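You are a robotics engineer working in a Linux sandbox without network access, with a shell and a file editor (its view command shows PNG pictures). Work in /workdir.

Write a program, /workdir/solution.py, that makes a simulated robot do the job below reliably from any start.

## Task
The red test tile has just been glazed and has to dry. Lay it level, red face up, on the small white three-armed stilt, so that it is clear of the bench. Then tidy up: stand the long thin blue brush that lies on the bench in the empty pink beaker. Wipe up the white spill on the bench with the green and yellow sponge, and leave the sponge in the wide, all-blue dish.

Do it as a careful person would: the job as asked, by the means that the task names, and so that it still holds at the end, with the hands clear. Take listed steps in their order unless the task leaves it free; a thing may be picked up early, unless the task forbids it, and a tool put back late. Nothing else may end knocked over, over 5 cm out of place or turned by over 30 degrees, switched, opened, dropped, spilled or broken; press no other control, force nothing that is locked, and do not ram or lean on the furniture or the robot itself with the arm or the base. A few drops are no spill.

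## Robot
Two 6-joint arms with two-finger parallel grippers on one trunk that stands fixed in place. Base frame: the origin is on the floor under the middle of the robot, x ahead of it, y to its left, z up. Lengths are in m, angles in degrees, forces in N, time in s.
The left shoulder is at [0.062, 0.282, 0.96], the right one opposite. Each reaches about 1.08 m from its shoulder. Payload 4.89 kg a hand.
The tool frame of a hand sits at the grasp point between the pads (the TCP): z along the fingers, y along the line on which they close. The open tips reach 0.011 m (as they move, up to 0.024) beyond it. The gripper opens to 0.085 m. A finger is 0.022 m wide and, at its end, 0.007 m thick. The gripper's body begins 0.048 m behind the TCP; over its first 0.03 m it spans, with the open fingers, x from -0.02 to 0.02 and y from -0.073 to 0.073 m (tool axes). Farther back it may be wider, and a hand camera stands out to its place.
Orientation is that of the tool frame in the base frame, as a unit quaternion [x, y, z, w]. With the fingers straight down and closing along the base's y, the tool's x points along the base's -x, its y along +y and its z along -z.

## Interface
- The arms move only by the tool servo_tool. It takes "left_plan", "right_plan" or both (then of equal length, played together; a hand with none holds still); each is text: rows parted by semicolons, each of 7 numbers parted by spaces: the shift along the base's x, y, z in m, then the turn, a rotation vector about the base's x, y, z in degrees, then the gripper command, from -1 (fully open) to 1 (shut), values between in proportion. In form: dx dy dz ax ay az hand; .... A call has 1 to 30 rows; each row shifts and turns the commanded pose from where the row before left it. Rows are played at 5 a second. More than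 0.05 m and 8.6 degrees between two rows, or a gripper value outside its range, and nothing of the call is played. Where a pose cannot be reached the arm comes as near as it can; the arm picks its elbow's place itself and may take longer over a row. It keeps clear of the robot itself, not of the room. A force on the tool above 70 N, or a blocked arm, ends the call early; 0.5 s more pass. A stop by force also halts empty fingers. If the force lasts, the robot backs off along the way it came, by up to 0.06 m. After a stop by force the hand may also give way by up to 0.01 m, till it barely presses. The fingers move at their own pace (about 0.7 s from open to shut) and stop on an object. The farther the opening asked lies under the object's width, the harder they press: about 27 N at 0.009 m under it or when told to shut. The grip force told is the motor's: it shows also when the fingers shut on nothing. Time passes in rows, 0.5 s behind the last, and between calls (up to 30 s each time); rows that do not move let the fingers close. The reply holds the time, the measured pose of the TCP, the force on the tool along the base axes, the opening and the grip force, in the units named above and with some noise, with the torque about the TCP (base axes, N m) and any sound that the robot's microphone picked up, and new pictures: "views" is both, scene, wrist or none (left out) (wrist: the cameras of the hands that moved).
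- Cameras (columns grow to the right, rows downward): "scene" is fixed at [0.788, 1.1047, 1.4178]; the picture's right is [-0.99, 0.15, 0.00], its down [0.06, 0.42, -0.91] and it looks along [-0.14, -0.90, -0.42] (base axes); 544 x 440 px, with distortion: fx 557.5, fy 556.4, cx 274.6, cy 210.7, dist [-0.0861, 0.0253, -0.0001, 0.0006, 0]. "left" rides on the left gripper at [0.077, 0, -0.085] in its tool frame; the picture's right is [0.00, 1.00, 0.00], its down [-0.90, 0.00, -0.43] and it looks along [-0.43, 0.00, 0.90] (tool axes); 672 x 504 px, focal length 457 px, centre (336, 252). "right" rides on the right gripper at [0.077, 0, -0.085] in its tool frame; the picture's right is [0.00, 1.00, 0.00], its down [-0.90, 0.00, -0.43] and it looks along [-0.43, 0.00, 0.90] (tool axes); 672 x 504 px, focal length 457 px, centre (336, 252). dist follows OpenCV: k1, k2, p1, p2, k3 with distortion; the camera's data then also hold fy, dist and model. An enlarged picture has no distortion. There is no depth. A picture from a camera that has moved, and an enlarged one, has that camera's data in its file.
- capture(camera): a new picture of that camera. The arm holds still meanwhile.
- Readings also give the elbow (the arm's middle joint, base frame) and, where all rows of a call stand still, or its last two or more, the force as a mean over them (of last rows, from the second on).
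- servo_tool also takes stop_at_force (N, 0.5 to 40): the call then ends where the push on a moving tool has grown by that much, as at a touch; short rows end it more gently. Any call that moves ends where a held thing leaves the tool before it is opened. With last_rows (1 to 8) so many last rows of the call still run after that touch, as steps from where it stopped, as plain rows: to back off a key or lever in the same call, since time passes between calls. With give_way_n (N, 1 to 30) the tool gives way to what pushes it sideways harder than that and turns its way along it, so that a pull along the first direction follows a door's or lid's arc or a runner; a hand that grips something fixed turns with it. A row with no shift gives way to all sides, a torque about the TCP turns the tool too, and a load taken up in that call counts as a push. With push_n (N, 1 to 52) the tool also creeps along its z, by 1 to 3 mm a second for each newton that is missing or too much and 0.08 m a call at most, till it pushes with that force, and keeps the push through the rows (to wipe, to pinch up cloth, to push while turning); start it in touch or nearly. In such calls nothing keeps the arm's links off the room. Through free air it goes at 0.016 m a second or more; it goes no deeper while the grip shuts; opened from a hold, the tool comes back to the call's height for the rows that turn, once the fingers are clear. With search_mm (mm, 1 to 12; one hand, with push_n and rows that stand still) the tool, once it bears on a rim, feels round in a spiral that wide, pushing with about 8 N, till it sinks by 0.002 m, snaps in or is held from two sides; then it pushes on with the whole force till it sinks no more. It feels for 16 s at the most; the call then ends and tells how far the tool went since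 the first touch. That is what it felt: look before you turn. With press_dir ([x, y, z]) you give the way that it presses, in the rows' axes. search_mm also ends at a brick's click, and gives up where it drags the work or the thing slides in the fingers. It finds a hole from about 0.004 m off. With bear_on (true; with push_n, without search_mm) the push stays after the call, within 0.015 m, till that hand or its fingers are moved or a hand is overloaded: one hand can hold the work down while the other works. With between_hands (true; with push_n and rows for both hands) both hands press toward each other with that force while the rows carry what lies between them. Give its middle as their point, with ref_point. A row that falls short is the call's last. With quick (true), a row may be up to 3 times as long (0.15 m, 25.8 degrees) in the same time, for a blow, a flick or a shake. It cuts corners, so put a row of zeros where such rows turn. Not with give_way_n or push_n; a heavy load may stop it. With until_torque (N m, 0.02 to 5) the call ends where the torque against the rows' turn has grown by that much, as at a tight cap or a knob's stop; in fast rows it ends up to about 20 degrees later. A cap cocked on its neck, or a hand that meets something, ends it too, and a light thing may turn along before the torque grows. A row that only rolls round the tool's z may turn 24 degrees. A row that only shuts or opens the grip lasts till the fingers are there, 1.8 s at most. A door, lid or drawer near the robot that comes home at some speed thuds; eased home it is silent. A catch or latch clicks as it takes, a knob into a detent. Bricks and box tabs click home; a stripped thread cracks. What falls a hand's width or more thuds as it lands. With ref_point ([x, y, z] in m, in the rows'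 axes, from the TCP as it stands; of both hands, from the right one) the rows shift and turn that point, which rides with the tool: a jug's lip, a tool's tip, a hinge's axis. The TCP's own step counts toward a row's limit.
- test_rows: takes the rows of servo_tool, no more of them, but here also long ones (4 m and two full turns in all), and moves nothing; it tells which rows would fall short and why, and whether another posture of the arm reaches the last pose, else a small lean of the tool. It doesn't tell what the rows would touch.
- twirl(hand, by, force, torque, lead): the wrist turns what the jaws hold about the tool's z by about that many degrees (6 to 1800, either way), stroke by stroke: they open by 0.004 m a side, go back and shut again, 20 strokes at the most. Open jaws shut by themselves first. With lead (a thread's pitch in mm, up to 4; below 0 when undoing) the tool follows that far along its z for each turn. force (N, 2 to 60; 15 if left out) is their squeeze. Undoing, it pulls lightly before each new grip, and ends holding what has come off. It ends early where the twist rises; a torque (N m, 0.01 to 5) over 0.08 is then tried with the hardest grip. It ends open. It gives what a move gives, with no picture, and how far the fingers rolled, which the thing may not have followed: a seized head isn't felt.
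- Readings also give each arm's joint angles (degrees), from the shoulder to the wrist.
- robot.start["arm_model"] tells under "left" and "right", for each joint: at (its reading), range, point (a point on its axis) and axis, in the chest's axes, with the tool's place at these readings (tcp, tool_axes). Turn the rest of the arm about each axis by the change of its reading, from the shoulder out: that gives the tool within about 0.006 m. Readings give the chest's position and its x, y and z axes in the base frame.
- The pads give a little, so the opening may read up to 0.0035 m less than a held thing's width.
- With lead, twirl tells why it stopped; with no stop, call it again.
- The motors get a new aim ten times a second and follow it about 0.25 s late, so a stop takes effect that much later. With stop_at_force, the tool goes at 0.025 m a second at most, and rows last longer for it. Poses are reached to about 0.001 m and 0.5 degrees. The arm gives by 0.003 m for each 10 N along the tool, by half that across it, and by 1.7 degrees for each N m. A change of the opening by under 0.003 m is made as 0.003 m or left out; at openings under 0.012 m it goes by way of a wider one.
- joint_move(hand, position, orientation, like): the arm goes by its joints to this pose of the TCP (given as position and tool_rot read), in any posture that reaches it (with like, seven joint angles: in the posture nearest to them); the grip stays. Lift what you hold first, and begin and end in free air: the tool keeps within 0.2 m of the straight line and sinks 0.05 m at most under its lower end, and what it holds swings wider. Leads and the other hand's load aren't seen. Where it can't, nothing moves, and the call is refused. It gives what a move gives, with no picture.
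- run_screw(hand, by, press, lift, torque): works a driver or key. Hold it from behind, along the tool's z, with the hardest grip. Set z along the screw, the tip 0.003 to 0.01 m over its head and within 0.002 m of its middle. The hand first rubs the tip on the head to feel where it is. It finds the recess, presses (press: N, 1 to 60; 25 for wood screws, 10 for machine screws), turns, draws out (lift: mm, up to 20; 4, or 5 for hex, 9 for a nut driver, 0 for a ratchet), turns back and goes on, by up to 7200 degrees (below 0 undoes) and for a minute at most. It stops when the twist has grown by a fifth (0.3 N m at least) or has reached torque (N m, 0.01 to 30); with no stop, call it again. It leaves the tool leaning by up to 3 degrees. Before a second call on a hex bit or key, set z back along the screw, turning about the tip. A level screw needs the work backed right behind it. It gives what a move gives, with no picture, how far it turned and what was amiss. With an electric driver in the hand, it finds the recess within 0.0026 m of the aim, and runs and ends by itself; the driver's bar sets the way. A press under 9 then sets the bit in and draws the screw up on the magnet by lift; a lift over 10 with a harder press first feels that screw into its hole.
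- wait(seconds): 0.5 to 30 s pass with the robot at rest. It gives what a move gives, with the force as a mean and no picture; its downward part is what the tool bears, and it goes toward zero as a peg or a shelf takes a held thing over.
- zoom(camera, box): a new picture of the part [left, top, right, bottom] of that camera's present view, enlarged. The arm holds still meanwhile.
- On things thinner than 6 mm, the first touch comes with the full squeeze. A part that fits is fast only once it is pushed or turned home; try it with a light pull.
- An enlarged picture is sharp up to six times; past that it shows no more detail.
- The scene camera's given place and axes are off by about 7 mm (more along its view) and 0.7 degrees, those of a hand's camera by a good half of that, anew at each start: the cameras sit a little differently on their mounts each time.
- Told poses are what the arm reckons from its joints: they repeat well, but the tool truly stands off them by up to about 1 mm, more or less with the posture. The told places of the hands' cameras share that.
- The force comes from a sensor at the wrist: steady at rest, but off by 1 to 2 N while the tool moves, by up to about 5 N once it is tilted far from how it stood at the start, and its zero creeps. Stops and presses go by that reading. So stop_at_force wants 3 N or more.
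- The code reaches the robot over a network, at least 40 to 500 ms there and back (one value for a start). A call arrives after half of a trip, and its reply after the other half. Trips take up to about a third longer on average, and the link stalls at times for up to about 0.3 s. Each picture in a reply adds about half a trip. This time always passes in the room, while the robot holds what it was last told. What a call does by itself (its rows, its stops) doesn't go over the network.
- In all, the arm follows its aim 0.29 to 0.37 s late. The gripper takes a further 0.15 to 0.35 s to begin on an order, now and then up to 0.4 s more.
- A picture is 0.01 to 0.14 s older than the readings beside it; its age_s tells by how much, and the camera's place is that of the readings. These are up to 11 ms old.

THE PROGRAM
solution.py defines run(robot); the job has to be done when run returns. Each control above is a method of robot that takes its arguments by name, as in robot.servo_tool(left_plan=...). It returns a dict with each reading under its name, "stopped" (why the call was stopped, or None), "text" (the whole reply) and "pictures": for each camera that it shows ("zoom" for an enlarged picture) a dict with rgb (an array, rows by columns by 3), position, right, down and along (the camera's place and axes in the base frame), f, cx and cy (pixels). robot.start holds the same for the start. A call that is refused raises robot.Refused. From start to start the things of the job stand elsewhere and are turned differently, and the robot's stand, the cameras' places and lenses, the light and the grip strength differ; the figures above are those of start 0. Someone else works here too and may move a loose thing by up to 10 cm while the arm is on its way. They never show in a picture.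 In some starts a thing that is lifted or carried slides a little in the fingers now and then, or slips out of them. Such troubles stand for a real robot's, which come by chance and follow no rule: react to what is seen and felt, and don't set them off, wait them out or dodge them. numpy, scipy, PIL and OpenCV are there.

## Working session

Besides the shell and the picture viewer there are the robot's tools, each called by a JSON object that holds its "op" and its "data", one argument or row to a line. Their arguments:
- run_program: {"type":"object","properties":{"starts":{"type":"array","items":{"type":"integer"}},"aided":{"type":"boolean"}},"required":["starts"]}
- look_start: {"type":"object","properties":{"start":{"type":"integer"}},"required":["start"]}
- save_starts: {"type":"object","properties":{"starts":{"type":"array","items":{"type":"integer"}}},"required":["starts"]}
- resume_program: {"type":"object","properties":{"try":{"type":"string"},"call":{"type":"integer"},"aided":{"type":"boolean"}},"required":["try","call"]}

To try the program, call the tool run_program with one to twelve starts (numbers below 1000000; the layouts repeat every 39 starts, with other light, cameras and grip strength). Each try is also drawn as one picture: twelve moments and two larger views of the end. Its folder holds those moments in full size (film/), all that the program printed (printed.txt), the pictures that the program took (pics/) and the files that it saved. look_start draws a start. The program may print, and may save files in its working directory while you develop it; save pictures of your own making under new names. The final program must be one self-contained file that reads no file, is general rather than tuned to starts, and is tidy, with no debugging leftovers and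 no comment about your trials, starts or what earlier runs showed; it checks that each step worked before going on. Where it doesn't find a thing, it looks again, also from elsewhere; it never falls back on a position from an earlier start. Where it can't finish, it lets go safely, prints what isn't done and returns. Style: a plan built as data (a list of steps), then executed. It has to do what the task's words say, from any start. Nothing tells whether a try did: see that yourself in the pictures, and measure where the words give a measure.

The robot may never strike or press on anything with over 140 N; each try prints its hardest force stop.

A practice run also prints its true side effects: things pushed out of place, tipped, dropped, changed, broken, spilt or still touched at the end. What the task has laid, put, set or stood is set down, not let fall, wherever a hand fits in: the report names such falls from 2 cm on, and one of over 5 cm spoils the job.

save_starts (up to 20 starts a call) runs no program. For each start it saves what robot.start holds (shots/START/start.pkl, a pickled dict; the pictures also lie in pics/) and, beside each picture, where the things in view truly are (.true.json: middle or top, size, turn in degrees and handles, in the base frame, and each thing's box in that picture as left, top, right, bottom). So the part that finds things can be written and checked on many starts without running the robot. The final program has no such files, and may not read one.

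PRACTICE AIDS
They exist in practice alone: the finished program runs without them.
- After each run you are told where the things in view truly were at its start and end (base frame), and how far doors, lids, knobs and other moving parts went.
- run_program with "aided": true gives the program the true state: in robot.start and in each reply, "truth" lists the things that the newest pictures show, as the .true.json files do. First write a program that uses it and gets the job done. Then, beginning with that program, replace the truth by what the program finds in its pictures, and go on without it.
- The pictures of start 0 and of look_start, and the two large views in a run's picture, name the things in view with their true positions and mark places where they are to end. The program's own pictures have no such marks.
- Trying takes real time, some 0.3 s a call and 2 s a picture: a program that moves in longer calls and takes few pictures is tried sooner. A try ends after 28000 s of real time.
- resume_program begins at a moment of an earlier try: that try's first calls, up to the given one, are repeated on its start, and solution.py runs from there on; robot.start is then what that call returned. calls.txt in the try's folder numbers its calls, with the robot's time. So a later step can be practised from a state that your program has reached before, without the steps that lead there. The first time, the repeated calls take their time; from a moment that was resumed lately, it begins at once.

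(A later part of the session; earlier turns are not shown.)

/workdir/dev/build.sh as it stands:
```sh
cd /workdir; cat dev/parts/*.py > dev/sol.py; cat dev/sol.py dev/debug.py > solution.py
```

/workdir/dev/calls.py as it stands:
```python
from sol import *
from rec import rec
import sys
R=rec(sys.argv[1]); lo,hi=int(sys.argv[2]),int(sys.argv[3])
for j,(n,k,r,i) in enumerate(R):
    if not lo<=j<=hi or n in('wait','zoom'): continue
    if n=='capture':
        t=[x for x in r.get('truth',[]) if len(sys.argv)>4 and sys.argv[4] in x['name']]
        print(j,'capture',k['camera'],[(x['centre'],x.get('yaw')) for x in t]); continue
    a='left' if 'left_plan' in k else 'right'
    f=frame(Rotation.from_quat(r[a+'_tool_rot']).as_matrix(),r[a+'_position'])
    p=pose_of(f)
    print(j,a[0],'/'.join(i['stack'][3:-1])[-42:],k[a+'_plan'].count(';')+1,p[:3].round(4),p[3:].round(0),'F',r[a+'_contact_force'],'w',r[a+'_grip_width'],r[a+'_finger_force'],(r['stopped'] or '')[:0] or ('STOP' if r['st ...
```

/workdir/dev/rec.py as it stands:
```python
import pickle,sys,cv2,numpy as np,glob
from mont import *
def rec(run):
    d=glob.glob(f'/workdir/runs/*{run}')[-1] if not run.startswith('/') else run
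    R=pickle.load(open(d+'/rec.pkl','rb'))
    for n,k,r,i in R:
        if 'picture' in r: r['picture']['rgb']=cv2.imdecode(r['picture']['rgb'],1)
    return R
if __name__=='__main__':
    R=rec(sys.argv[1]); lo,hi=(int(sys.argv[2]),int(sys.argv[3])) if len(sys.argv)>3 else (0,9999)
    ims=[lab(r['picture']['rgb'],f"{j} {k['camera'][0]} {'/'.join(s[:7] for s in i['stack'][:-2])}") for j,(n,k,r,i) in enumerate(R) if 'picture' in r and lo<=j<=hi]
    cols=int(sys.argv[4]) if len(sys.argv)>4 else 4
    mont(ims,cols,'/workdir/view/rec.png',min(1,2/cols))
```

{"op": "run_program", "data": {
  "starts": [27,66,105,144,183,222,28,67,106,145,184,223],
  "aided": true
}}

```text
start 27: the program ran to its end; ended at 57 s after 32 calls; force stops 0; side effects: clay sponge was laid on the spill, not wiped over it; picture: runs/023_start27/film.png
truly, at the start (base frame, m): glaze test tile middle [0.659, 0.106, 0.884], turned 66.0 degrees; kiln stilt middle [0.806, 0.301, 0.884], turned -178.0 degrees; underglaze brush middle [0.916, 0.269, 0.884], turned 75.0 degrees; bisque beaker middle [0.727, 0.402, 0.932], turned 58.0 degrees; sponge middle [1.027, 0.073, 0.896]; stoneware dish middle [0.834, -0.326, 0.895], turned -89.0 degrees; powdered enamel plaque middle [0.689, 0.28, 0.882], turned -80.0 degrees; underglaze pan middle [0.719, -0.28, 0.89], turned -90.0 degrees
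truly, at the end (base frame, m): glaze test tile middle [0.659, 0.106, 0.884], turned 66.0 degrees; kiln stilt middle [0.806, 0.301, 0.884], turned -178.0 degrees; underglaze brush middle [0.916, 0.269, 0.884], turned 75.0 degrees; bisque beaker middle [0.727, 0.402, 0.932], turned 58.0 degrees; sponge middle [1.024, 0.072, 0.896]; stoneware dish middle [0.834, -0.326, 0.895], turned -89.0 degrees; tile press ram middle [1.015, 0.2, 1.009], slid to -0.0 (shut 0.0, open 0.06); clay extruder ram middle [1.01, -0.08, 1.156], slid to -0.0 (shut 0.0, open 0.075); clay bench cloths drawer middle [0.756, 0.221, 0.76], slid to 0.0 (shut 0.0, open 0.317); tile press lever middle [0.993, 0.158, 1.233], turned to -0.0 degrees (shut 0.0, open 70.0); powdered enamel plaque middle [0.689, 0.28, 0.882], turned -80.0 degrees; clay bench tools drawer middle [0.756, 0.221, 0.65], slid to 0.0 (shut 0.0, open 0.317); clay bench stamps drawer middle [0.756, -0.221, 0.76], slid to 0.0 (shut 0.0, open 0.317); underglaze pan middle [0.719, -0.28, 0.89], turned -90.0 degrees; banding wheel top middle [1.02, 0.47, 0.96], turned to -0.0 degrees (shut 0.0, open 360.0); banding wheel middle [1.02, 0.47, 0.915], turned -90.0 degrees
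truly, parts that move: tile press ram slides from 0 (shut) to 60 (open) mm: -0 at the start, -0 to -0 on the way, -0 at the end; clay extruder ram slides from 0 (shut) to 75 (open) mm: -0 at the start, -0 to -0 on the way, -0 at the end; tile press lever turns from 0 (shut) to 70 (open) degrees: -0 at the start, -0 to -0 on the way, -0 at the end; clay bench cloths drawer slides from 0 (shut) to 317 (open) mm: 0 at the start, 0 to 0 on the way, 0 at the end; clay bench tools drawer slides from 0 (shut) to 317 (open) mm: 0 at the start, 0 to 0 on the way, 0 at the end; clay bench stamps drawer slides from 0 (shut) to 317 (open) mm: 0 at the start, 0 to 0 on the way, 0 at the end; banding wheel top turns from 0 (shut) to 360 (open) degrees: -0 at the start, -0 to -0 on the way, -0 at the end; clay extruder lever turns from 0 (shut) to 70 (open) degrees: -0 at the start, -0 to -0 on the way, -0 at the end
<run_path>.Trouble: the left hand did not get to its pose (it fell short)

start 66: the program ran to its end; ended at 144 s after 94 calls; force stops 0; side effects: clay sponge was laid on the spill, not wiped over it; picture: runs/023_start66/film.png
truly, at the start (base frame, m): glaze test tile middle [0.659, 0.106, 0.884], turned 66.0 degrees; kiln stilt middle [0.806, 0.301, 0.884], turned -178.0 degrees; underglaze brush middle [0.916, 0.269, 0.884], turned 75.0 degrees; bisque beaker middle [0.727, 0.402, 0.932], turned 58.0 degrees; sponge middle [1.027, 0.073, 0.896]; stoneware dish middle [0.834, -0.326, 0.895], turned -89.0 degrees; powdered enamel plaque middle [0.689, 0.28, 0.882], turned -80.0 degrees; underglaze pan middle [0.719, -0.28, 0.89], turned -90.0 degrees
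truly, at the end (base frame, m): glaze test tile middle [0.659, 0.106, 0.884], turned 66.0 degrees; kiln stilt middle [0.806, 0.301, 0.884], turned -178.0 degrees; underglaze brush middle [0.916, 0.269, 0.884], turned 75.0 degrees; bisque beaker middle [0.727, 0.402, 0.932], turned 58.0 degrees; sponge middle [1.019, 0.073, 0.897]; stoneware dish middle [0.834, -0.326, 0.895], turned -89.0 degrees; tile press ram middle [1.015, 0.2, 1.009], slid to -0.0 (shut 0.0, open 0.06); banding wheel top middle [1.02, 0.47, 0.96], turned to -0.0 degrees (shut 0.0, open 360.0); banding wheel middle [1.02, 0.47, 0.915], turned -90.0 degrees; powdered enamel plaque middle [0.689, 0.28, 0.882], turned -80.0 degrees; clay bench cloths drawer middle [0.756, 0.221, 0.76], slid to 0.0 (shut 0.0, open 0.317); clay slug middle [0.63, -0.45, 0.902], turned -90.0 degrees; clay bench tools drawer middle [0.756, 0.221, 0.65], slid to 0.0 (shut 0.0, open 0.317)
truly, parts that move: tile press ram slides from 0 (shut) to 60 (open) mm: -0 at the start, -0 to -0 on the way, -0 at the end; clay extruder ram slides from 0 (shut) to 75 (open) mm: -0 at the start, -0 to -0 on the way, -0 at the end; tile press lever turns from 0 (shut) to 70 (open) degrees: -0 at the start, -0 to -0 on the way, -0 at the end; clay bench cloths drawer slides from 0 (shut) to 317 (open) mm: 0 at the start, 0 to 0 on the way, 0 at the end; clay bench stamps drawer slides from 0 (shut) to 317 (open) mm: 0 at the start, 0 to 0 on the way, 0 at the end; clay bench tools drawer slides from 0 (shut) to 317 (open) mm: 0 at the start, 0 to 0 on the way, 0 at the end; banding wheel top turns from 0 (shut) to 360 (open) degrees: -0 at the start, -0 to -0 on the way, -0 at the end; clay extruder lever turns from 0 (shut) to 70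 (open) degrees: -0 at the start, -0 to -0 on the way, -0 at the end

start 105: the program ran to its end; ended at 192 s after 98 calls; force stops 0; side effects: clay sponge was laid on the spill, not wiped over it; picture: runs/023_start105/film.png
truly, at the start (base frame, m): glaze test tile middle [0.659, 0.106, 0.884], turned 66.0 degrees; kiln stilt middle [0.806, 0.301, 0.884], turned -178.0 degrees; underglaze brush middle [0.916, 0.269, 0.884], turned 75.0 degrees; bisque beaker middle [0.727, 0.402, 0.932], turned 58.0 degrees; sponge middle [1.027, 0.073, 0.896]; stoneware dish middle [0.834, -0.326, 0.895], turned -89.0 degrees
truly, at the end (base frame, m): glaze test tile middle [0.659, 0.106, 0.884], turned 66.0 degrees; kiln stilt middle [0.806, 0.301, 0.884], turned -178.0 degrees; underglaze brush middle [0.916, 0.269, 0.884], turned 75.0 degrees; bisque beaker middle [0.727, 0.402, 0.932], turned 58.0 degrees; sponge middle [1.027, 0.07, 0.898]; stoneware dish middle [0.834, -0.326, 0.895], turned -89.0 degrees; tile press ram middle [1.015, 0.2, 1.009], slid to -0.0 (shut 0.0, open 0.06); clay extruder ram middle [1.01, -0.08, 1.156], slid to -0.0 (shut 0.0, open 0.075); tile press lever middle [0.993, 0.158, 1.233], turned to -0.0 degrees (shut 0.0, open 70.0); clay bench cloths drawer middle [0.756, 0.221, 0.76], slid to 0.0 (shut 0.0, open 0.317); clay extruder lever middle [1.001, -0.122, 1.328], turned to -0.0 degrees (shut 0.0, open 70.0); powdered enamel plaque middle [0.689, 0.28, 0.882], turned -80.0 degrees; banding wheel top middle [1.02, 0.47, 0.96], turned to -0.0 degrees (shut 0.0, open 360.0); banding wheel middle [1.02, 0.47, 0.915], turned -90.0 degrees; clay slug middle [0.63, -0.45, 0.902], turned -90.0 degrees;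 clay bench stamps drawer middle [0.756, -0.221, 0.76], slid to 0.0 (shut 0.0, open 0.317)
truly, parts that move: tile press ram slides from 0 (shut) to 60 (open) mm: -0 at the start, -0 to -0 on the way, -0 at the end; clay extruder ram slides from 0 (shut) to 75 (open) mm: -0 at the start, -0 to -0 on the way, -0 at the end; tile press lever turns from 0 (shut) to 70 (open) degrees: -0 at the start, -0 to -0 on the way, -0 at the end; clay bench cloths drawer slides from 0 (shut) to 317 (open) mm: 0 at the start, 0 to 0 on the way, 0 at the end; clay bench stamps drawer slides from 0 (shut) to 317 (open) mm: 0 at the start, 0 to 0 on the way, 0 at the end; clay bench tools drawer slides from 0 (shut) to 317 (open) mm: 0 at the start, 0 to 0 on the way, 0 at the end; banding wheel top turns from 0 (shut) to 360 (open) degrees: -0 at the start, -0 to -0 on the way, -0 at the end; clay extruder lever turns from 0 (shut) to 70 (open) degrees: -0 at the start, -0 to -0 on the way, -0 at the end

start 144: the program ran to its end; ended at 206 s after 104 calls; force stops 0; side effects: clay sponge was laid on the spill, not wiped over it; picture: runs/023_start144/film.png
truly, at the start (base frame, m): glaze test tile middle [0.659, 0.106, 0.884], turned 66.0 degrees; kiln stilt middle [0.806, 0.301, 0.884], turned -178.0 degrees; underglaze brush middle [0.916, 0.269, 0.884], turned 75.0 degrees; bisque beaker middle [0.727, 0.402, 0.932], turned 58.0 degrees; sponge middle [1.027, 0.073, 0.896]; stoneware dish middle [0.834, -0.326, 0.895], turned -89.0 degrees; powdered enamel plaque middle [0.689, 0.28, 0.882], turned -80.0 degrees; underglaze pan middle [0.719, -0.28, 0.89], turned -90.0 degrees
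truly, at the end (base frame, m): glaze test tile middle [0.659, 0.106, 0.884], turned 66.0 degrees; kiln stilt middle [0.806, 0.301, 0.884], turned -178.0 degrees; underglaze brush middle [0.916, 0.269, 0.884], turned 75.0 degrees; bisque beaker middle [0.727, 0.402, 0.932], turned 58.0 degrees; sponge middle [1.026, 0.072, 0.896]; stoneware dish middle [0.834, -0.326, 0.895], turned -89.0 degrees; tile press ram middle [1.015, 0.2, 1.009], slid to -0.0 (shut 0.0, open 0.06); clay extruder ram middle [1.01, -0.08, 1.156], slid to -0.0 (shut 0.0, open 0.075); tile press lever middle [0.993, 0.158, 1.233], turned to -0.0 degrees (shut 0.0, open 70.0); clay bench cloths drawer middle [0.756, 0.221, 0.76], slid to 0.0 (shut 0.0, open 0.317); clay extruder lever middle [1.001, -0.122, 1.328], turned to -0.0 degrees (shut 0.0, open 70.0); powdered enamel plaque middle [0.689, 0.28, 0.882], turned -80.0 degrees; banding wheel top middle [1.02, 0.47, 0.96], turned to -0.0 degrees (shut 0.0, open 360.0); banding wheel middle [1.02, 0.47, 0.915], turned -90.0 degrees; clay slug middle [0.63, -0.45, 0.902], turned -90.0 degrees; clay bench tools drawer middle [0.756, 0.221, 0.65], slid to 0.0 (shut 0.0, open 0.317)
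truly, parts that move: tile press ram slides from 0 (shut) to 60 (open) mm: -0 at the start, -0 to -0 on the way, -0 at the end; clay extruder ram slides from 0 (shut) to 75 (open) mm: -0 at the start, -0 to -0 on the way, -0 at the end; tile press lever turns from 0 (shut) to 70 (open) degrees: -0 at the start, -0 to -0 on the way, -0 at the end; clay bench cloths drawer slides from 0 (shut) to 317 (open) mm: 0 at the start, 0 to 0 on the way, 0 at the end; clay bench stamps drawer slides from 0 (shut) to 317 (open) mm: 0 at the start, 0 to 0 on the way, 0 at the end; clay bench tools drawer slides from 0 (shut) to 317 (open) mm: 0 at the start, 0 to 0 on the way, 0 at the end; banding wheel top turns from 0 (shut) to 360 (open) degrees: -0 at the start, -0 to -0 on the way, -0 at the end; clay extruder lever turns from 0 (shut) to 70 (open) degrees: -0 at the start, -0 to -0 on the way, -0 at the end

start 183: the program ran to its end; ended at 119 s after 64 calls; force stops 0; side effects: clay sponge is still touched; clay sponge was laid on the spill, not wiped over it; picture: runs/023_start183/film.png
truly, at the start (base frame, m): glaze test tile middle [0.659, 0.106, 0.884], turned 66.0 degrees; kiln stilt middle [0.806, 0.301, 0.884], turned -178.0 degrees; underglaze brush middle [0.916, 0.269, 0.884], turned 75.0 degrees; bisque beaker middle [0.727, 0.402, 0.932], turned 58.0 degrees; sponge middle [1.027, 0.073, 0.896]; stoneware dish middle [0.834, -0.326, 0.895], turned -89.0 degrees
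truly, at the end (base frame, m): glaze test tile middle [0.659, 0.106, 0.884], turned 66.0 degrees; kiln stilt middle [0.806, 0.301, 0.884], turned -178.0 degrees; underglaze brush middle [0.916, 0.269, 0.884], turned 75.0 degrees; bisque beaker middle [0.727, 0.402, 0.932], turned 58.0 degrees; sponge middle [1.005, 0.063, 0.906]; stoneware dish middle [0.834, -0.326, 0.895], turned -89.0 degrees; tile press ram middle [1.015, 0.2, 1.009], slid to -0.0 (shut 0.0, open 0.06); clay extruder ram middle [1.01, -0.08, 1.156], slid to -0.0 (shut 0.0, open 0.075); clay bench cloths drawer middle [0.756, 0.221, 0.76], slid to 0.0 (shut 0.0, open 0.317); powdered enamel plaque middle [0.689, 0.28, 0.882], turned -80.0 degrees; tile press lever middle [0.993, 0.158, 1.233], turned to -0.0 degrees (shut 0.0, open 70.0); clay bench tools drawer middle [0.756, 0.221, 0.65], slid to 0.0 (shut 0.0, open 0.317); clay bench stamps drawer middle [0.756, -0.221, 0.76], slid to 0.0 (shut 0.0, open 0.317); underglaze pan middle [0.719, -0.28, 0.89], turned -90.0 degrees; banding wheel top middle [1.02, 0.47, 0.96], turned to -0.0 degrees (shut 0.0, open 360.0); banding wheel middle [1.02, 0.47, 0.915], turned -90.0 degrees
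truly, parts that move: tile press ram slides from 0 (shut) to 60 (open) mm: -0 at the start, -0 to -0 on the way, -0 at the end; clay extruder ram slides from 0 (shut) to 75 (open) mm: -0 at the start, -0 to -0 on the way, -0 at the end; tile press lever turns from 0 (shut) to 70 (open) degrees: -0 at the start, -0 to -0 on the way, -0 at the end; clay bench cloths drawer slides from 0 (shut) to 317 (open) mm: 0 at the start, 0 to 0 on the way, 0 at the end; clay bench stamps drawer slides from 0 (shut) to 317 (open) mm: 0 at the start, 0 to 0 on the way, 0 at the end; clay bench tools drawer slides from 0 (shut) to 317 (open) mm: 0 at the start, 0 to 0 on the way, 0 at the end; banding wheel top turns from 0 (shut) to 360 (open) degrees: -0 at the start, -0 to -0 on the way, -0 at the end; clay extruder lever turns from 0 (shut) to 70 (open) degrees: -0 at the start, -0 to -0 on the way, -0 at the end
<run_path>.Trouble: the left hand did not get to its pose (it fell short)

start 222: the program ran to its end; ended at 69 s after 35 calls; force stops 0; side effects: clay sponge was laid on the spill, not wiped over it; picture: runs/023_start222/film.png
truly, at the start (base frame, m): glaze test tile middle [0.659, 0.106, 0.884], turned 66.0 degrees; kiln stilt middle [0.806, 0.301, 0.884], turned -178.0 degrees; underglaze brush middle [0.916, 0.269, 0.884], turned 75.0 degrees; bisque beaker middle [0.727, 0.402, 0.932], turned 58.0 degrees; sponge middle [1.027, 0.073, 0.896]; stoneware dish middle [0.834, -0.326, 0.895], turned -89.0 degrees; powdered enamel plaque middle [0.689, 0.28, 0.882], turned -80.0 degrees
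truly, at the end (base frame, m): glaze test tile middle [0.659, 0.106, 0.884], turned 66.0 degrees; kiln stilt middle [0.806, 0.301, 0.884], turned -178.0 degrees; underglaze brush middle [0.916, 0.269, 0.884], turned 75.0 degrees; bisque beaker middle [0.727, 0.402, 0.932], turned 58.0 degrees; sponge middle [1.023, 0.072, 0.896]; stoneware dish middle [0.834, -0.326, 0.895], turned -89.0 degrees; tile press ram middle [1.015, 0.2, 1.009], slid to -0.0 (shut 0.0, open 0.06); clay extruder ram middle [1.01, -0.08, 1.156], slid to -0.0 (shut 0.0, open 0.075); clay bench cloths drawer middle [0.756, 0.221, 0.76], slid to 0.0 (shut 0.0, open 0.317); tile press lever middle [0.993, 0.158, 1.233], turned to -0.0 degrees (shut 0.0, open 70.0); powdered enamel plaque middle [0.689, 0.28, 0.882], turned -80.0 degrees; clay bench stamps drawer middle [0.756, -0.221, 0.76], slid to 0.0 (shut 0.0, open 0.317); clay bench tools drawer middle [0.756, 0.221, 0.65], slid to 0.0 (shut 0.0, open 0.317); underglaze pan middle [0.719, -0.28, 0.89], turned -90.0 degrees; banding wheel top middle [1.02, 0.47, 0.96], turned to -0.0 degrees (shut 0.0, open 360.0); clay slug middle [0.63, -0.45, 0.902], turned -90.0 degrees
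truly, parts that move: tile press ram slides from 0 (shut) to 60 (open) mm: -0 at the start, -0 to -0 on the way, -0 at the end; clay extruder ram slides from 0 (shut) to 75 (open) mm: -0 at the start, -0 to -0 on the way, -0 at the end; tile press lever turns from 0 (shut) to 70 (open) degrees: -0 at the start, -0 to -0 on the way, -0 at the end; clay bench cloths drawer slides from 0 (shut) to 317 (open) mm: 0 at the start, 0 to 0 on the way, 0 at the end; clay bench stamps drawer slides from 0 (shut) to 317 (open) mm: 0 at the start, 0 to 0 on the way, 0 at the end; clay bench tools drawer slides from 0 (shut) to 317 (open) mm: 0 at the start, 0 to 0 on the way, 0 at the end; banding wheel top turns from 0 (shut) to 360 (open) degrees: -0 at the start, -0 to -0 on the way, -0 at the end
<run_path>.Trouble: the left hand did not get to its pose (it fell short)

start 28: the program ran to its end; ended at 48 s after 24 calls; force stops 0; side effects: clay sponge was laid on the spill, not wiped over it; picture: runs/023_start28/film.png
truly, at the start (base frame, m): glaze test tile middle [0.415, -0.012, 0.884], turned -159.0 degrees; kiln stilt middle [0.344, 0.071, 0.884], turned 77.0 degrees; underglaze brush middle [0.548, 0.124, 0.884], turned 69.0 degrees; bisque beaker middle [0.452, 0.448, 0.932], turned 86.0 degrees; sponge middle [0.852, -0.023, 0.896]; stoneware dish middle [0.62, -0.34, 0.895], turned 5.0 degrees; tile press lever middle [0.743, 0.058, 1.233], turned to -0.0 degrees (shut 0.0, open 70.0); clay extruder ram middle [0.76, -0.18, 1.156], slid to -0.0 (shut 0.0, open 0.075); powdered enamel plaque middle [0.45, 0.18, 0.882], turned -80.0 degrees; tile press ram middle [0.765, 0.1, 1.009], slid to -0.0 (shut 0.0, open 0.06); underglaze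 pan middle [0.48, -0.38, 0.89], turned -90.0 degrees
truly, at the end (base frame, m): glaze test tile middle [0.415, -0.012, 0.884], turned -159.0 degrees; kiln stilt middle [0.344, 0.071, 0.884], turned 77.0 degrees; underglaze brush middle [0.548, 0.124, 0.884], turned 69.0 degrees; bisque beaker middle [0.452, 0.448, 0.932], turned 86.0 degrees; sponge middle [0.772, -0.015, 0.902]; stoneware dish middle [0.62, -0.34, 0.895], turned 5.0 degrees; tile press ram middle [0.765, 0.1, 1.009], slid to -0.0 (shut 0.0, open 0.06); clay extruder ram middle [0.76, -0.18, 1.156], slid to -0.0 (shut 0.0, open 0.075); clay bench cloths drawer middle [0.506, 0.121, 0.76], slid to 0.0 (shut 0.0, open 0.317); tile press lever middle [0.743, 0.058, 1.233], turned to -0.0 degrees (shut 0.0, open 70.0); powdered enamel plaque middle [0.45, 0.18, 0.882], turned -80.0 degrees; clay slug middle [0.38, -0.55, 0.902], turned -90.0 degrees; clay bench tools drawer middle [0.506, 0.121, 0.65], slid to 0.0 (shut 0.0, open 0.317); underglaze pan middle [0.48, -0.38, 0.89], turned -90.0 degrees; clay scrap middle [0.45, -0.65, 0.907], turned -90.0 degrees; clay bench stamps drawer middle [0.506, -0.321, 0.76], slid to 0.0 (shut 0.0, open 0.317)
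truly, parts that move: tile press lever turns from 0 (shut) to 70 (open) degrees: -0 at the start, -0 to -0 on the way, -0 at the end; clay extruder ram slides from 0 (shut) to 75 (open) mm: -0 at the start, -0 to -0 on the way, -0 at the end; tile press ram slides from 0 (shut) to 60 (open) mm: -0 at the start, -0 to -0 on the way, -0 at the end; clay bench cloths drawer slides from 0 (shut) to 317 (open) mm: 0 at the start, 0 to 0 on the way, 0 at the end; banding wheel top turns from 0 (shut) to 360 (open) degrees: -0 at the start, -0 to -0 on the way, -0 at the end; clay bench tools drawer slides from 0 (shut) to 317 (open) mm: 0 at the start, 0 to 0 on the way, 0 at the end; clay bench stamps drawer slides from 0 (shut) to 317 (open) mm: 0 at the start, 0 to 0 on the way, 0 at the end
<run_path>.Trouble: the left hand did not get to its pose (it fell short)

start 67: the program ran to its end; ended at 84 s after 39 calls; force stops 0; side effects: clay sponge was laid on the spill, not wiped over it; picture: runs/023_start67/film.png
truly, at the start (base frame, m): glaze test tile middle [0.415, -0.012, 0.884], turned -159.0 degrees; kiln stilt middle [0.344, 0.071, 0.884], turned 77.0 degrees; underglaze brush middle [0.548, 0.124, 0.884], turned 69.0 degrees; bisque beaker middle [0.452, 0.448, 0.932], turned 86.0 degrees; sponge middle [0.852, -0.023, 0.896]; stoneware dish middle [0.62, -0.34, 0.895], turned 5.0 degrees; clay extruder ram middle [0.76, -0.18, 1.156], slid to -0.0 (shut 0.0, open 0.075); clay extruder lever middle [0.751, -0.222, 1.328], turned to -0.0 degrees (shut 0.0, open 70.0); tile press lever middle [0.743, 0.058, 1.233], turned to -0.0 degrees (shut 0.0, open 70.0); underglaze pan middle [0.48, -0.38, 0.89], turned -90.0 degrees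; powdered enamel plaque middle [0.45, 0.18, 0.882], turned -80.0 degrees; tile press ram middle [0.765, 0.1, 1.009], slid to -0.0 (shut 0.0, open 0.06)
truly, at the end (base frame, m): glaze test tile middle [0.415, -0.012, 0.884], turned -159.0 degrees; kiln stilt middle [0.344, 0.071, 0.884], turned 77.0 degrees; underglaze brush middle [0.548, 0.124, 0.884], turned 69.0 degrees; bisque beaker middle [0.452, 0.448, 0.932], turned 86.0 degrees; sponge middle [0.847, -0.023, 0.896]; stoneware dish middle [0.62, -0.34, 0.895], turned 5.0 degrees; tile press ram middle [0.765, 0.1, 1.009], slid to -0.0 (shut 0.0, open 0.06); clay extruder ram middle [0.76, -0.18, 1.156], slid to -0.0 (shut 0.0, open 0.075); tile press lever middle [0.743, 0.058, 1.233], turned to -0.0 degrees (shut 0.0, open 70.0); clay slug middle [0.38, -0.55, 0.902], turned -90.0 degrees; powdered enamel plaque middle [0.45, 0.18, 0.882], turned -80.0 degrees; underglaze pan middle [0.48, -0.38, 0.89], turned -90.0 degrees; clay scrap middle [0.45, -0.65, 0.907], turned -90.0 degrees; banding wheel top middle [0.77, 0.37, 0.96], turned to -0.0 degrees (shut 0.0, open 360.0); banding wheel middle [0.77, 0.37, 0.915], turned -90.0 degrees; clay bench stamps drawer middle [0.506, -0.321, 0.76], slid to 0.0 (shut 0.0, open 0.317)
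truly, parts that move: clay extruder ram slides from 0 (shut) to 75 (open) mm: -0 at the start, -0 to -0 on the way, -0 at the end; clay extruder lever turns from 0 (shut) to 70 (open) degrees: -0 at the start, -0 to -0 on the way, -0 at the end; tile press lever turns from 0 (shut) to 70 (open) degrees: -0 at the start, -0 to -0 on the way, -0 at the end; tile press ram slides from 0 (shut) to 60 (open) mm: -0 at the start, -0 to -0 on the way, -0 at the end; clay bench cloths drawer slides from 0 (shut) to 317 (open) mm: 0 at the start, 0 to 0 on the way, 0 at the end; banding wheel top turns from 0 (shut) to 360 (open) degrees: -0 at the start, -0 to -0 on the way, -0 at the end; clay bench stamps drawer slides from 0 (shut) to 317 (open) mm: 0 at the start, 0 to 0 on the way, 0 at the end
<run_path>.Trouble: the left hand did not get to its pose (it fell short)

start 106: the program ran to its end; ended at 218 s after 91 calls; force stops 0; side effects: clay sponge is still touched; clay sponge was laid on the spill, not wiped over it; picture: runs/023_start106/film.png
truly, at the start (base frame, m): glaze test tile middle [0.415, -0.012, 0.884], turned -159.0 degrees; kiln stilt middle [0.344, 0.071, 0.884], turned 77.0 degrees; underglaze brush middle [0.548, 0.124, 0.884], turned 69.0 degrees; bisque beaker middle [0.452, 0.448, 0.932], turned 86.0 degrees; sponge middle [0.852, -0.023, 0.896]; stoneware dish middle [0.62, -0.34, 0.895], turned 4.0 degrees; clay extruder lever middle [0.751, -0.222, 1.328], turned to -0.0 degrees (shut 0.0, open 70.0); clay extruder ram middle [0.76, -0.18, 1.156], slid to -0.0 (shut 0.0, open 0.075); tile press lever middle [0.743, 0.058, 1.233], turned to -0.0 degrees (shut 0.0, open 70.0); powdered enamel plaque middle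 [0.45, 0.18, 0.882], turned -80.0 degrees; underglaze pan middle [0.48, -0.38, 0.89], turned -90.0 degrees
truly, at the end (base frame, m): glaze test tile middle [0.415, -0.012, 0.884], turned -159.0 degrees; kiln stilt middle [0.344, 0.071, 0.884], turned 77.0 degrees; underglaze brush middle [0.548, 0.124, 0.884], turned 69.0 degrees; bisque beaker middle [0.452, 0.448, 0.932], turned 86.0 degrees; sponge middle [0.723, -0.025, 0.919]; stoneware dish middle [0.62, -0.34, 0.895], turned 4.0 degrees; tile press ram middle [0.765, 0.1, 1.009], slid to -0.0 (shut 0.0, open 0.06); clay extruder ram middle [0.76, -0.18, 1.156], slid to -0.0 (shut 0.0, open 0.075); tile press lever middle [0.743, 0.058, 1.233], turned to -0.0 degrees (shut 0.0, open 70.0); powdered enamel plaque middle [0.45, 0.18, 0.882], turned -80.0 degrees; clay slug middle [0.38, -0.55, 0.902], turned -90.0 degrees; underglaze pan middle [0.48, -0.38, 0.89], turned -90.0 degrees; clay scrap middle [0.45, -0.65, 0.907], turned -90.0 degrees; clay bench stamps drawer middle [0.506, -0.321, 0.76], slid to 0.0 (shut 0.0, open 0.317); banding wheel top middle [0.77, 0.37, 0.96], turned to -0.0 degrees (shut 0.0, open 360.0); banding wheel middle [0.77, 0.37, 0.915], turned -90.0 degrees
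truly, parts that move: clay extruder lever turns from 0 (shut) to 70 (open) degrees: -0 at the start, -0 to -0 on the way, -0 at the end; clay extruder ram slides from 0 (shut) to 75 (open) mm: -0 at the start, -0 to -0 on the way, -0 at the end; tile press lever turns from 0 (shut) to 70 (open) degrees: -0 at the start, -0 to -0 on the way, -0 at the end; tile press ram slides from 0 (shut) to 60 (open) mm: -0 at the start, -0 to -0 on the way, -0 at the end; clay bench cloths drawer slides from 0 (shut) to 317 (open) mm: 0 at the start, 0 to 0 on the way, 0 at the end; banding wheel top turns from 0 (shut) to 360 (open) degrees: -0 at the start, -0 to -0 on the way, -0 at the end; clay bench tools drawer slides from 0 (shut) to 317 (open) mm: 0 at the start, 0 to 0 on the way, 0 at the end; clay bench stamps drawer slides from 0 (shut) to 317 (open) mm: 0 at the start, 0 to 0 on the way, 0 at the end
<run_path>.Trouble: the left hand did not get to its pose (it fell short)

start 145: the program ran to its end; ended at 160 s after 84 calls; force stops 0; side effects: clay sponge was laid on the spill, not wiped over it; picture: runs/023_start145/film.png
truly, at the start (base frame, m): glaze test tile middle [0.415, -0.012, 0.884], turned -159.0 degrees; kiln stilt middle [0.344, 0.071, 0.884], turned 77.0 degrees; underglaze brush middle [0.548, 0.124, 0.884], turned 69.0 degrees; bisque beaker middle [0.452, 0.448, 0.932], turned 86.0 degrees; sponge middle [0.852, -0.023, 0.896]; stoneware dish middle [0.62, -0.34, 0.895], turned 5.0 degrees; tile press lever middle [0.743, 0.058, 1.233], turned to -0.0 degrees (shut 0.0, open 70.0); powdered enamel plaque middle [0.45, 0.18, 0.882], turned -80.0 degrees; tile press ram middle [0.765, 0.1, 1.009], slid to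 -0.0 (shut 0.0, open 0.06); banding wheel top middle [0.77, 0.37, 0.96], turned to -0.0 degrees (shut 0.0, open 360.0); clay extruder lever middle [0.751, -0.222, 1.328], turned to -0.0 degrees (shut 0.0, open 70.0); banding wheel middle [0.77, 0.37, 0.915], turned -90.0 degrees; clay extruder ram middle [0.76, -0.18, 1.156], slid to -0.0 (shut 0.0, open 0.075)
truly, at the end (base frame, m): glaze test tile middle [0.415, -0.012, 0.884], turned -159.0 degrees; kiln stilt middle [0.344, 0.071, 0.884], turned 77.0 degrees; underglaze brush middle [0.548, 0.124, 0.884], turned 69.0 degrees; bisque beaker middle [0.452, 0.448, 0.932], turned 86.0 degrees; sponge middle [0.853, -0.024, 0.9]; stoneware dish middle [0.62, -0.34, 0.895], turned 5.0 degrees; tile press ram middle [0.765, 0.1, 1.009], slid to -0.0 (shut 0.0, open 0.06); clay extruder ram middle [0.76, -0.18, 1.156], slid to -0.0 (shut 0.0, open 0.075); tile press lever middle [0.743, 0.058, 1.233], turned to -0.0 degrees (shut 0.0, open 70.0); clay extruder lever middle [0.751, -0.222, 1.328], turned to -0.0 degrees (shut 0.0, open 70.0); clay slug middle [0.38, -0.55, 0.902], turned -90.0 degrees; underglaze pan middle [0.48, -0.38, 0.89], turned -90.0 degrees; clay scrap middle [0.45, -0.65, 0.907], turned -90.0 degrees; powdered enamel plaque middle [0.45, 0.18, 0.882], turned -80.0 degrees; banding wheel top middle [0.77, 0.37, 0.96], turned to -0.0 degrees (shut 0.0, open 360.0); banding wheel middle [0.77, 0.37, 0.915], turned -90.0 degrees
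truly, parts that move: tile press lever turns from 0 (shut) to 70 (open) degrees: -0 at the start, -0 to -0 on the way, -0 at the end; tile press ram slides from 0 (shut) to 60 (open) mm: -0 at the start, -0 to -0 on the way, -0 at the end; banding wheel top turns from 0 (shut) to 360 (open) degrees: -0 at the start, -0 to -0 on the way, -0 at the end; clay extruder lever turns from 0 (shut) to 70 (open) degrees: -0 at the start, -0 to -0 on the way, -0 at the end; clay extruder ram slides from 0 (shut) to 75 (open) mm: -0 at the start, -0 to -0 on the way, -0 at the end; clay bench cloths drawer slides from 0 (shut) to 317 (open) mm: 0 at the start, 0 to 0 on the way, 0 at the end; clay bench tools drawer slides from 0 (shut) to 317 (open) mm: 0 at the start, 0 to 0 on the way, 0 at the end; clay bench stamps drawer slides from 0 (shut) to 317 (open) mm: 0 at the start, 0 to 0 on the way, 0 at the end

start 184: the program ran to its end; ended at 93 s after 45 calls; force stops 0; side effects: clay sponge is still touched; clay sponge was laid on the spill, not wiped over it; picture: runs/023_start184/film.png
truly, at the start (base frame, m): glaze test tile middle [0.415, -0.012, 0.884], turned -159.0 degrees; kiln stilt middle [0.344, 0.071, 0.884], turned 77.0 degrees; underglaze brush middle [0.548, 0.124, 0.884], turned 69.0 degrees; bisque beaker middle [0.452, 0.448, 0.932], turned 86.0 degrees; sponge middle [0.852, -0.023, 0.896]; stoneware dish middle [0.62, -0.34, 0.895], turned 5.0 degrees; tile press lever middle [0.743, 0.058, 1.233], turned to -0.0 degrees (shut 0.0, open 70.0); powdered enamel plaque middle [0.45, 0.18, 0.882], turned -80.0 degrees; tile press ram middle [0.765, 0.1, 1.009], slid to -0.0 (shut 0.0, open 0.06); banding wheel top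 middle [0.77, 0.37, 0.96], turned to -0.0 degrees (shut 0.0, open 360.0); clay extruder lever middle [0.751, -0.222, 1.328], turned to -0.0 degrees (shut 0.0, open 70.0); banding wheel middle [0.77, 0.37, 0.915], turned -90.0 degrees; clay extruder ram middle [0.76, -0.18, 1.156], slid to -0.0 (shut 0.0, open 0.075)
truly, at the end (base frame, m): glaze test tile middle [0.415, -0.012, 0.884], turned -159.0 degrees; kiln stilt middle [0.344, 0.071, 0.884], turned 77.0 degrees; underglaze brush middle [0.548, 0.124, 0.884], turned 69.0 degrees; bisque beaker middle [0.452, 0.448, 0.932], turned 86.0 degrees; sponge middle [0.817, -0.017, 0.902]; stoneware dish middle [0.62, -0.34, 0.895], turned 5.0 degrees; tile press ram middle [0.765, 0.1, 1.009], slid to -0.0 (shut 0.0, open 0.06); clay extruder ram middle [0.76, -0.18, 1.156], slid to -0.0 (shut 0.0, open 0.075); tile press lever middle [0.743, 0.058, 1.233], turned to -0.0 degrees (shut 0.0, open 70.0); clay slug middle [0.38, -0.55, 0.902], turned -90.0 degrees; powdered enamel plaque middle [0.45, 0.18, 0.882], turned -80.0 degrees; underglaze pan middle [0.48, -0.38, 0.89], turned -90.0 degrees; clay scrap middle [0.45, -0.65, 0.907], turned -90.0 degrees; banding wheel top middle [0.77, 0.37, 0.96], turned to -0.0 degrees (shut 0.0, open 360.0); banding wheel middle [0.77, 0.37, 0.915], turned -90.0 degrees; clay bench stamps drawer middle [0.506, -0.321, 0.76], slid to 0.0 (shut 0.0, open 0.317)
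truly, parts that move: tile press lever turns from 0 (shut) to 70 (open) degrees: -0 at the start, -0 to -0 on the way, -0 at the end; tile press ram slides from 0 (shut) to 60 (open) mm: -0 at the start, -0 to -0 on the way, -0 at the end; banding wheel top turns from 0 (shut) to 360 (open) degrees: -0 at the start, -0 to -0 on the way, -0 at the end; clay extruder lever turns from 0 (shut) to 70 (open) degrees: -0 at the start, -0 to -0 on the way, -0 at the end; clay extruder ram slides from 0 (shut) to 75 (open) mm: -0 at the start, -0 to -0 on the way, -0 at the end; clay bench cloths drawer slides from 0 (shut) to 317 (open) mm: 0 at the start, 0 to 0 on the way, 0 at the end; clay bench tools drawer slides from 0 (shut) to 317 (open) mm: 0 at the start, 0 to 0 on the way, 0 at the end; clay bench stamps drawer slides from 0 (shut) to 317 (open) mm: 0 at the start, 0 to 0 on the way, 0 at the end
<run_path>.Trouble: the left hand did not get to its pose (it fell short)

start 223: the program ran to its end; ended at 133 s after 68 calls; force stops 0; side effects: clay sponge is still touched; clay sponge was laid on the spill, not wiped over it; picture: runs/023_start223/film.png
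truly, at the start (base frame, m): glaze test tile middle [0.415, -0.012, 0.884], turned -159.0 degrees; kiln stilt middle [0.344, 0.071, 0.884], turned 77.0 degrees; underglaze brush middle [0.548, 0.124, 0.884], turned 69.0 degrees; bisque beaker middle [0.452, 0.448, 0.932], turned 86.0 degrees; sponge middle [0.852, -0.023, 0.896]; stoneware dish middle [0.62, -0.34, 0.895], turned 5.0 degrees; tile press lever middle [0.743, 0.058, 1.233], turned to -0.0 degrees (shut 0.0, open 70.0); powdered enamel plaque middle [0.45, 0.18, 0.882], turned -80.0 degrees; tile press ram middle [0.765, 0.1, 1.009], slid to -0.0 (shut 0.0, open 0.06); clay extruder lever middle [0.751, -0.222, 1.328], turned to -0.0 degrees (shut 0.0, open 70.0); clay extruder ram middle [0.76, -0.18, 1.156], slid to -0.0 (shut 0.0, open 0.075)
truly, at the end (base frame, m): glaze test tile middle [0.415, -0.012, 0.884], turned -159.0 degrees; kiln stilt middle [0.344, 0.071, 0.884], turned 77.0 degrees; underglaze brush middle [0.548, 0.124, 0.884], turned 69.0 degrees; bisque beaker middle [0.452, 0.448, 0.932], turned 86.0 degrees; sponge middle [0.739, -0.031, 0.924]; stoneware dish middle [0.62, -0.34, 0.895], turned 5.0 degrees; tile press ram middle [0.765, 0.1, 1.009], slid to -0.0 (shut 0.0, open 0.06); clay extruder ram middle [0.76, -0.18, 1.156], slid to -0.0 (shut 0.0, open 0.075); tile press lever middle [0.743, 0.058, 1.233], turned to -0.0 degrees (shut 0.0, open 70.0); powdered enamel plaque middle [0.45, 0.18, 0.882], turned -80.0 degrees; clay slug middle [0.38, -0.55, 0.902], turned -90.0 degrees; underglaze pan middle [0.48, -0.38, 0.89], turned -90.0 degrees; clay scrap middle [0.45, -0.65, 0.907], turned -90.0 degrees; clay bench stamps drawer middle [0.506, -0.321, 0.76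], slid to 0.0 (shut 0.0, open 0.317); banding wheel top middle [0.77, 0.37, 0.96], turned to -0.0 degrees (shut 0.0, open 360.0); banding wheel middle [0.77, 0.37, 0.915], turned -90.0 degrees
truly, parts that move: tile press lever turns from 0 (shut) to 70 (open) degrees: -0 at the start, -0 to -0 on the way, -0 at the end; tile press ram slides from 0 (shut) to 60 (open) mm: -0 at the start, -0 to -0 on the way, -0 at the end; clay extruder lever turns from 0 (shut) to 70 (open) degrees: -0 at the start, -0 to -0 on the way, -0 at the end; clay extruder ram slides from 0 (shut) to 75 (open) mm: -0 at the start, -0 to -0 on the way, -0 at the end; clay bench cloths drawer slides from 0 (shut) to 317 (open) mm: 0 at the start, 0 to 0 on the way, 0 at the end; banding wheel top turns from 0 (shut) to 360 (open) degrees: -0 at the start, -0 to -0 on the way, -0 at the end; clay bench tools drawer slides from 0 (shut) to 317 (open) mm: 0 at the start, 0 to 0 on the way, 0 at the end; clay bench stamps drawer slides from 0 (shut) to 317 (open) mm: 0 at the start, 0 to 0 on the way, 0 at the end
<run_path>.Trouble: the left hand did not get to its pose (it fell short)
```

```bash
cd /workdir; sh dev/build.sh; for s in 27 66 105 144 183 222 28 67 106 145 184 223; do echo -n "$s: "; grep -E '^\[[0-9]+\] ' runs/023_start$s/log.txt | grep -v -e layout -e sight -e calls -e STOPPED -e locate | sed -e 's/^\[[0-9]*\] //' -e 's/\.0\b//g' -e 's/, /,/g' | cut -c1-60 | tr '\n' '|' ; echo; echo; done; cd dev; python calls.py 023_start28 17 30
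```

```text
27: swung 37 4 [1,-4,4]|now sponge [0.086,0.152,-133.345] under 0.009|PINCH -0.015 0.07 [32,30,-16] [-0.014  0.004] 0.007|shut 20 14 [-3,5,7]|2 20 15 [8,6,10]|3 20 16 [13,6,13]|4 20 15 [15,7,16]|5 16 5 [5,3,15]|Traceback (most recent call last):|

66: swung 37 3 [0,-4,4]|now sponge [0.088,0.152,46.25] under 0.009|PINCH -0.015 0.07 [31,30,-16] [-0.014  0.004] 0.007|shut 19 15 [-5,3,7]|2 18 12 [4,5,5]|3 16 9 [5,4,4]|4 15 4 [4,1,3]|5 15 4 [4,1,2]|6 14 3 [6,2,0]|7 13 1 [5,2,-1]|now sponge [0.082,0.153,45.25] under 0.0096|PINCH -0.012 0.07 [35,30,-16] [-0.015  0.004] 0.007|shut 19 16 [-4,1,8]|2 17 11 [4,3,4]|3 16 8 [5,3,3]|4 16 6 [5,2,0]|5 14 0 [1,-1,0]|6 14 0 [2,0,0]|now sponge [0.084,0.149,44] under 0.0057|PINCH -0.012 0.085 [34,30,-16] [-0.015  0.004] 0.007|shut 18 14 [-3,3,7]|2 18 12 [5,3,6]|3 16 9 [6,4,4]|4 15 5 [5,2,2]|5 14 1 [2,0,1]|now sponge [0.082,0.149,40.5] under 0.0046|

105: swung 36 4 [1,-4,4]|now sponge [0.088,0.152,-133.845] under 0.0086|PINCH -0.015 0.07 [31,30,-16] [-0.014  0.004] 0.007|shut 18 18 [-4,4,8]|twist45 17 15 [6,4,14]|2 16 9 [8,6,18]|3 16 11 [11,7,19]|4 15 7 [10,7,18]|5 14 2 [4,4,6]|now sponge [0.084,0.152,46.75] under 0.0089|PINCH -0.015 0.07 [32,30,-16] [-0.014  0.004] 0.007|shut 18 19 [-4,5,7]|twist45 16 14 [4,5,14]|2 16 12 [11,5,17]|3 16 13 [14,6,20]|4 16 10 [15,10,19]|5 16 11 [19,12,15]|6 13 2 [4,4,3]|now sponge [0.09,0.149,51.75] under 0.0063|PINCH -0.019 0.07 [32,35,-16] [-0.005  0.005] 0.005|shut 18 15 [-6,6,8]|twist35 16 11 [3,5,14]|2 16 8 [9,5,17]|3 15 5 [9,4,19]|4 15 3 [9,4,21]|5 16 2 [3,6,7]|6 14 0 [1,1,1]|now sponge [0.088,0.152,54.5] under 0.0096|

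144: swung 36 4 [0,-3,5]|now sponge [0.084,0.154,47] under 0.0111|PINCH -0.013 0.07 [-143,-35,16] [-0.014  0.004] 0.007|shut 18 18 [-6,3,8]|twist45 17 14 [0,3,5]|2 16 10 [3,3,5]|3 15 8 [4,4,5]|4 14 4 [2,4,6]|5 14 3 [2,3,6]|6 14 1 [-1,2,4]|now sponge [0.08,0.149,49] under 0.0066|PINCH -0.012 0.085 [34,30,-16] [-0.014  0.004] 0.007|shut 18 16 [-6,5,9]|twist25 18 16 [-1,4,7]|2 16 11 [6,5,7]|3 16 6 [4,3,8]|4 14 3 [1,2,8]|5 14 3 [3,3,7]|6 14 2 [5,3,6]|7 14 1 [8,4,4]|8 14 0 [-2,1,2]|now sponge [0.082,0.151,49] under 0.0082|PINCH -0.015 0.07 [34,30,-16] [-0.014  0.004] 0.007|shut 18 18 [-5,4,7]|twist25 17 17 [0,4,6]|2 16 9 [4,4,6]|3 14 5 [2,2,7]|4 14 4 [2,2,9]|5 14 3 [4,3,7]|6 13 0 [-2,1,2]|now sponge [0.085,0.147,48.25] under 0.0041|

183: swung 36 4 [1,-4,5]|now sponge [0.09,0.148,-133.845] under 0.0049|PINCH -0.015 0.07 [31,35,-16] [-0.005  0.004] 0.005|shut 16 17 [-8,5,12]|y -0.5|2 15 15 [4,6,14]|3 15 15 [10,7,19]|4 15 16 [14,6,22]|5 11 11 [8,7,25]|6 10 9 [9,5,26]|7 8 0 [1,2,7]|now sponge [0.09,0.15,50.75] under 0.0077|PINCH -0.019 0.07 [-149,-35,16] [-0.014  0.005] 0.007|shut 14 17 [-5,6,11]|y -0.5|2 14 17 [5,7,15]|3 14 16 [10,8,16]|4 14 16 [12,6,18]|5 14 16 [14,7,21]|6 11 9 [8,4,20]|7 8 0 [2,2,10]|Traceback (most recent call last):|

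222: swung 36 3 [1,-4,5]|now sponge [0.086,0.153,47] under 0.0104|PINCH -0.014 0.07 [-143,-35,16] [-0.014  0.004] 0.006|shut 22 15 [-3,1,7]|2 21 13 [6,2,10]|3 21 13 [10,3,10]|4 21 13 [13,3,14]|5 21 11 [10,1,17]|6 20 6 [6,-1,18]|Traceback (most recent call last):|

28: PINCH -0.025 0.085 [-4,45,8] [-0.015  0.002] 0.004|shut 18 22 [-2,2,10]|2 18 23 [11,2,17]|3 18 22 [13,2,23]|4 18 22 [18,2,29]|5 18 23 [18,4,32]|6 18 21 [17,6,34]|7 15 4 [0,3,30]|Traceback (most recent call last):|

67: PINCH -0.025 0.085 [-4,45,8] [-0.015  0.002] 0.004|shut 20 30 [-2,5,9]|2 20 29 [9,5,6]|3 20 27 [12,6,3]|4 15 6 [3,0,4]|now sponge [0.159,0.155,-150.646] under 0.007|PINCH -0.023 0.085 [-6,45,8] [-0.015  0.002] 0.005|shut 20 30 [-2,5,8]|2 20 30 [10,7,6]|3 16 14 [7,3,7]|4 15 7 [3,0,5]|Traceback (most recent call last):|

106: PINCH -0.025 0.085 [-4,45,8] [-0.015  0.002] 0.004|shut 20 32 [-3,2,11]|twist45 19 30 [2,3,4]|2 19 30 [11,7,5]|3 18 18 [8,5,6]|4 17 16 [12,5,8]|5 17 14 [16,6,10]|6 17 14 [20,7,10]|7 14 0 [0,0,2]|now sponge [0.15,0.156,-160.146] under 0.004|PINCH -0.013 0.085 [-5,40,8] [-0.015  0.001] 0.005|shut 19 29 [-2,2,12]|twist45 19 22 [1,1,8]|2 17 18 [12,1,10]|3 16 15 [12,0,10]|4 16 12 [14,-1,10]|5 16 10 [15,0,11]|6 16 10 [16,2,11]|7 13 0 [0,-1,1]|now sponge [0.15,0.156,20.75] under 0.0037|PINCH -0.013 0.085 [1,45,8] [-0.006  0.001] 0.004|shut 19 23 [-2,1,11]|twist45 18 18 [1,-4,10]|2 17 16 [11,-3,10]|3 16 14 [14,-3,10]|4 16 13 [16,-3,10]|5 16 14 [22,-4,10]|6 16 14 [21,-2,10]|7 16 10 [5,-5,11]|Traceback (most recent call last):|

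145: PINCH -0.025 0.085 [-4,45,8] [-0.015  0.002] 0.004|shut 25 21 [-5,3,9]|twist45 25 19 [5,9,13]|2 22 18 [6,2,13]|3 20 18 [6,-1,14]|4 16 6 [-2,-4,14]|5 16 6 [-1,-4,13]|6 16 4 [0,-3,11]|7 15 4 [2,-1,10]|8 14 0 [-1,1,2]|now sponge [0.165,0.159,42.5] under 0.0147|PINCH -0.038 0.07 [22,45,-16] [-0.025  0.005] 0.004|shut 19 15 [-4,4,8]|twist0 19 13 [3,4,7]|2 17 9 [6,4,6]|3 15 6 [4,2,7]|4 14 0 [-1,0,2]|now sponge [0.161,0.158,40.5] under 0.0139|PINCH -0.03 0.07 [26,40,-16] [-0.025  0.004] 0.006|shut 18 14 [-4,2,8]|twist0 18 12 [1,2,8]|2 17 10 [5,3,7]|3 15 2 [1,2,5]|4 14 1 [1,1,4]|5 14 0 [2,2,4]|now sponge [0.163,0.156,46.5] under 0.0129|

184: PINCH -0.025 0.085 [-4,45,8] [-0.015  0.002] 0.004|shut 22 28 [-2,-2,11]|y -0.5|2 22 29 [10,0,11]|3 22 29 [14,2,10]|4 22 27 [16,5,10]|5 12 23 [9,2,12]|6 14 21 [13,1,13]|7 8 1 [3,-4,8]|now sponge [0.151,0.16,27.25] under 0.0112|PINCH -0.017 0.085 [-3,40,8] [-0.015  0.002] 0.005|shut 20 27 [-1,-5,10]|y -0.5|2 20 26 [9,-4,13]|3 20 26 [14,-2,15]|4 20 26 [18,-1,18]|5 9 9 [4,-1,15]|Traceback (most recent call last):|

223: PINCH -0.025 0.085 [-4,45,8] [-0.015  0.002] 0.004|shut 26 20 [-4,2,9]|2 26 20 [8,4,12]|3 25 17 [7,4,11]|4 25 16 [9,5,11]|5 20 5 [3,3,8]|now sponge [0.154,0.157,28.5] under 0.008|PINCH -0.021 0.085 [-182,-45,-8] [-0.015  0.002] 0.004|shut 26 19 [-3,2,7]|2 26 18 [8,4,8]|3 26 19 [11,6,8]|4 25 18 [13,6,8]|5 26 18 [17,6,8]|6 20 7 [5,3,8]|now sponge [0.158,0.156,21.75] under 0.0047|PINCH -0.016 0.085 [-183,-45,-8] [-0.015  0.001] 0.005|shut 25 18 [-2,4,9]|2 26 19 [10,6,12]|3 24 22 [17,10,14]|4 26 20 [22,11,14]|5 26 20 [22,9,15]|6 25 18 [9,1,16]|Traceback (most recent call last):|

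17 l  2 [ 0.7626 -0.0306  0.9059] [-4. 44.  8.] F [0.7, 2.7, 30.4] w 0.0152 3.8 
20 capture left []
21 l  3 [ 0.7622 -0.0313  0.9127] [-4. 45.  8.] F [-0.7, 1.3, 4.8] w 0.0307 2.6 
22 l  3 [ 0.7627 -0.0318  0.9136] [-4. 45.  8.] F [1.3, -1.2, 1.3] w 0.0597 0.0 
23 l  8 [ 0.7206 -0.0332  0.9273] [-4. 45.  8.] F [0.7, 0.8, -1.2] w 0.0601 0.1 
```

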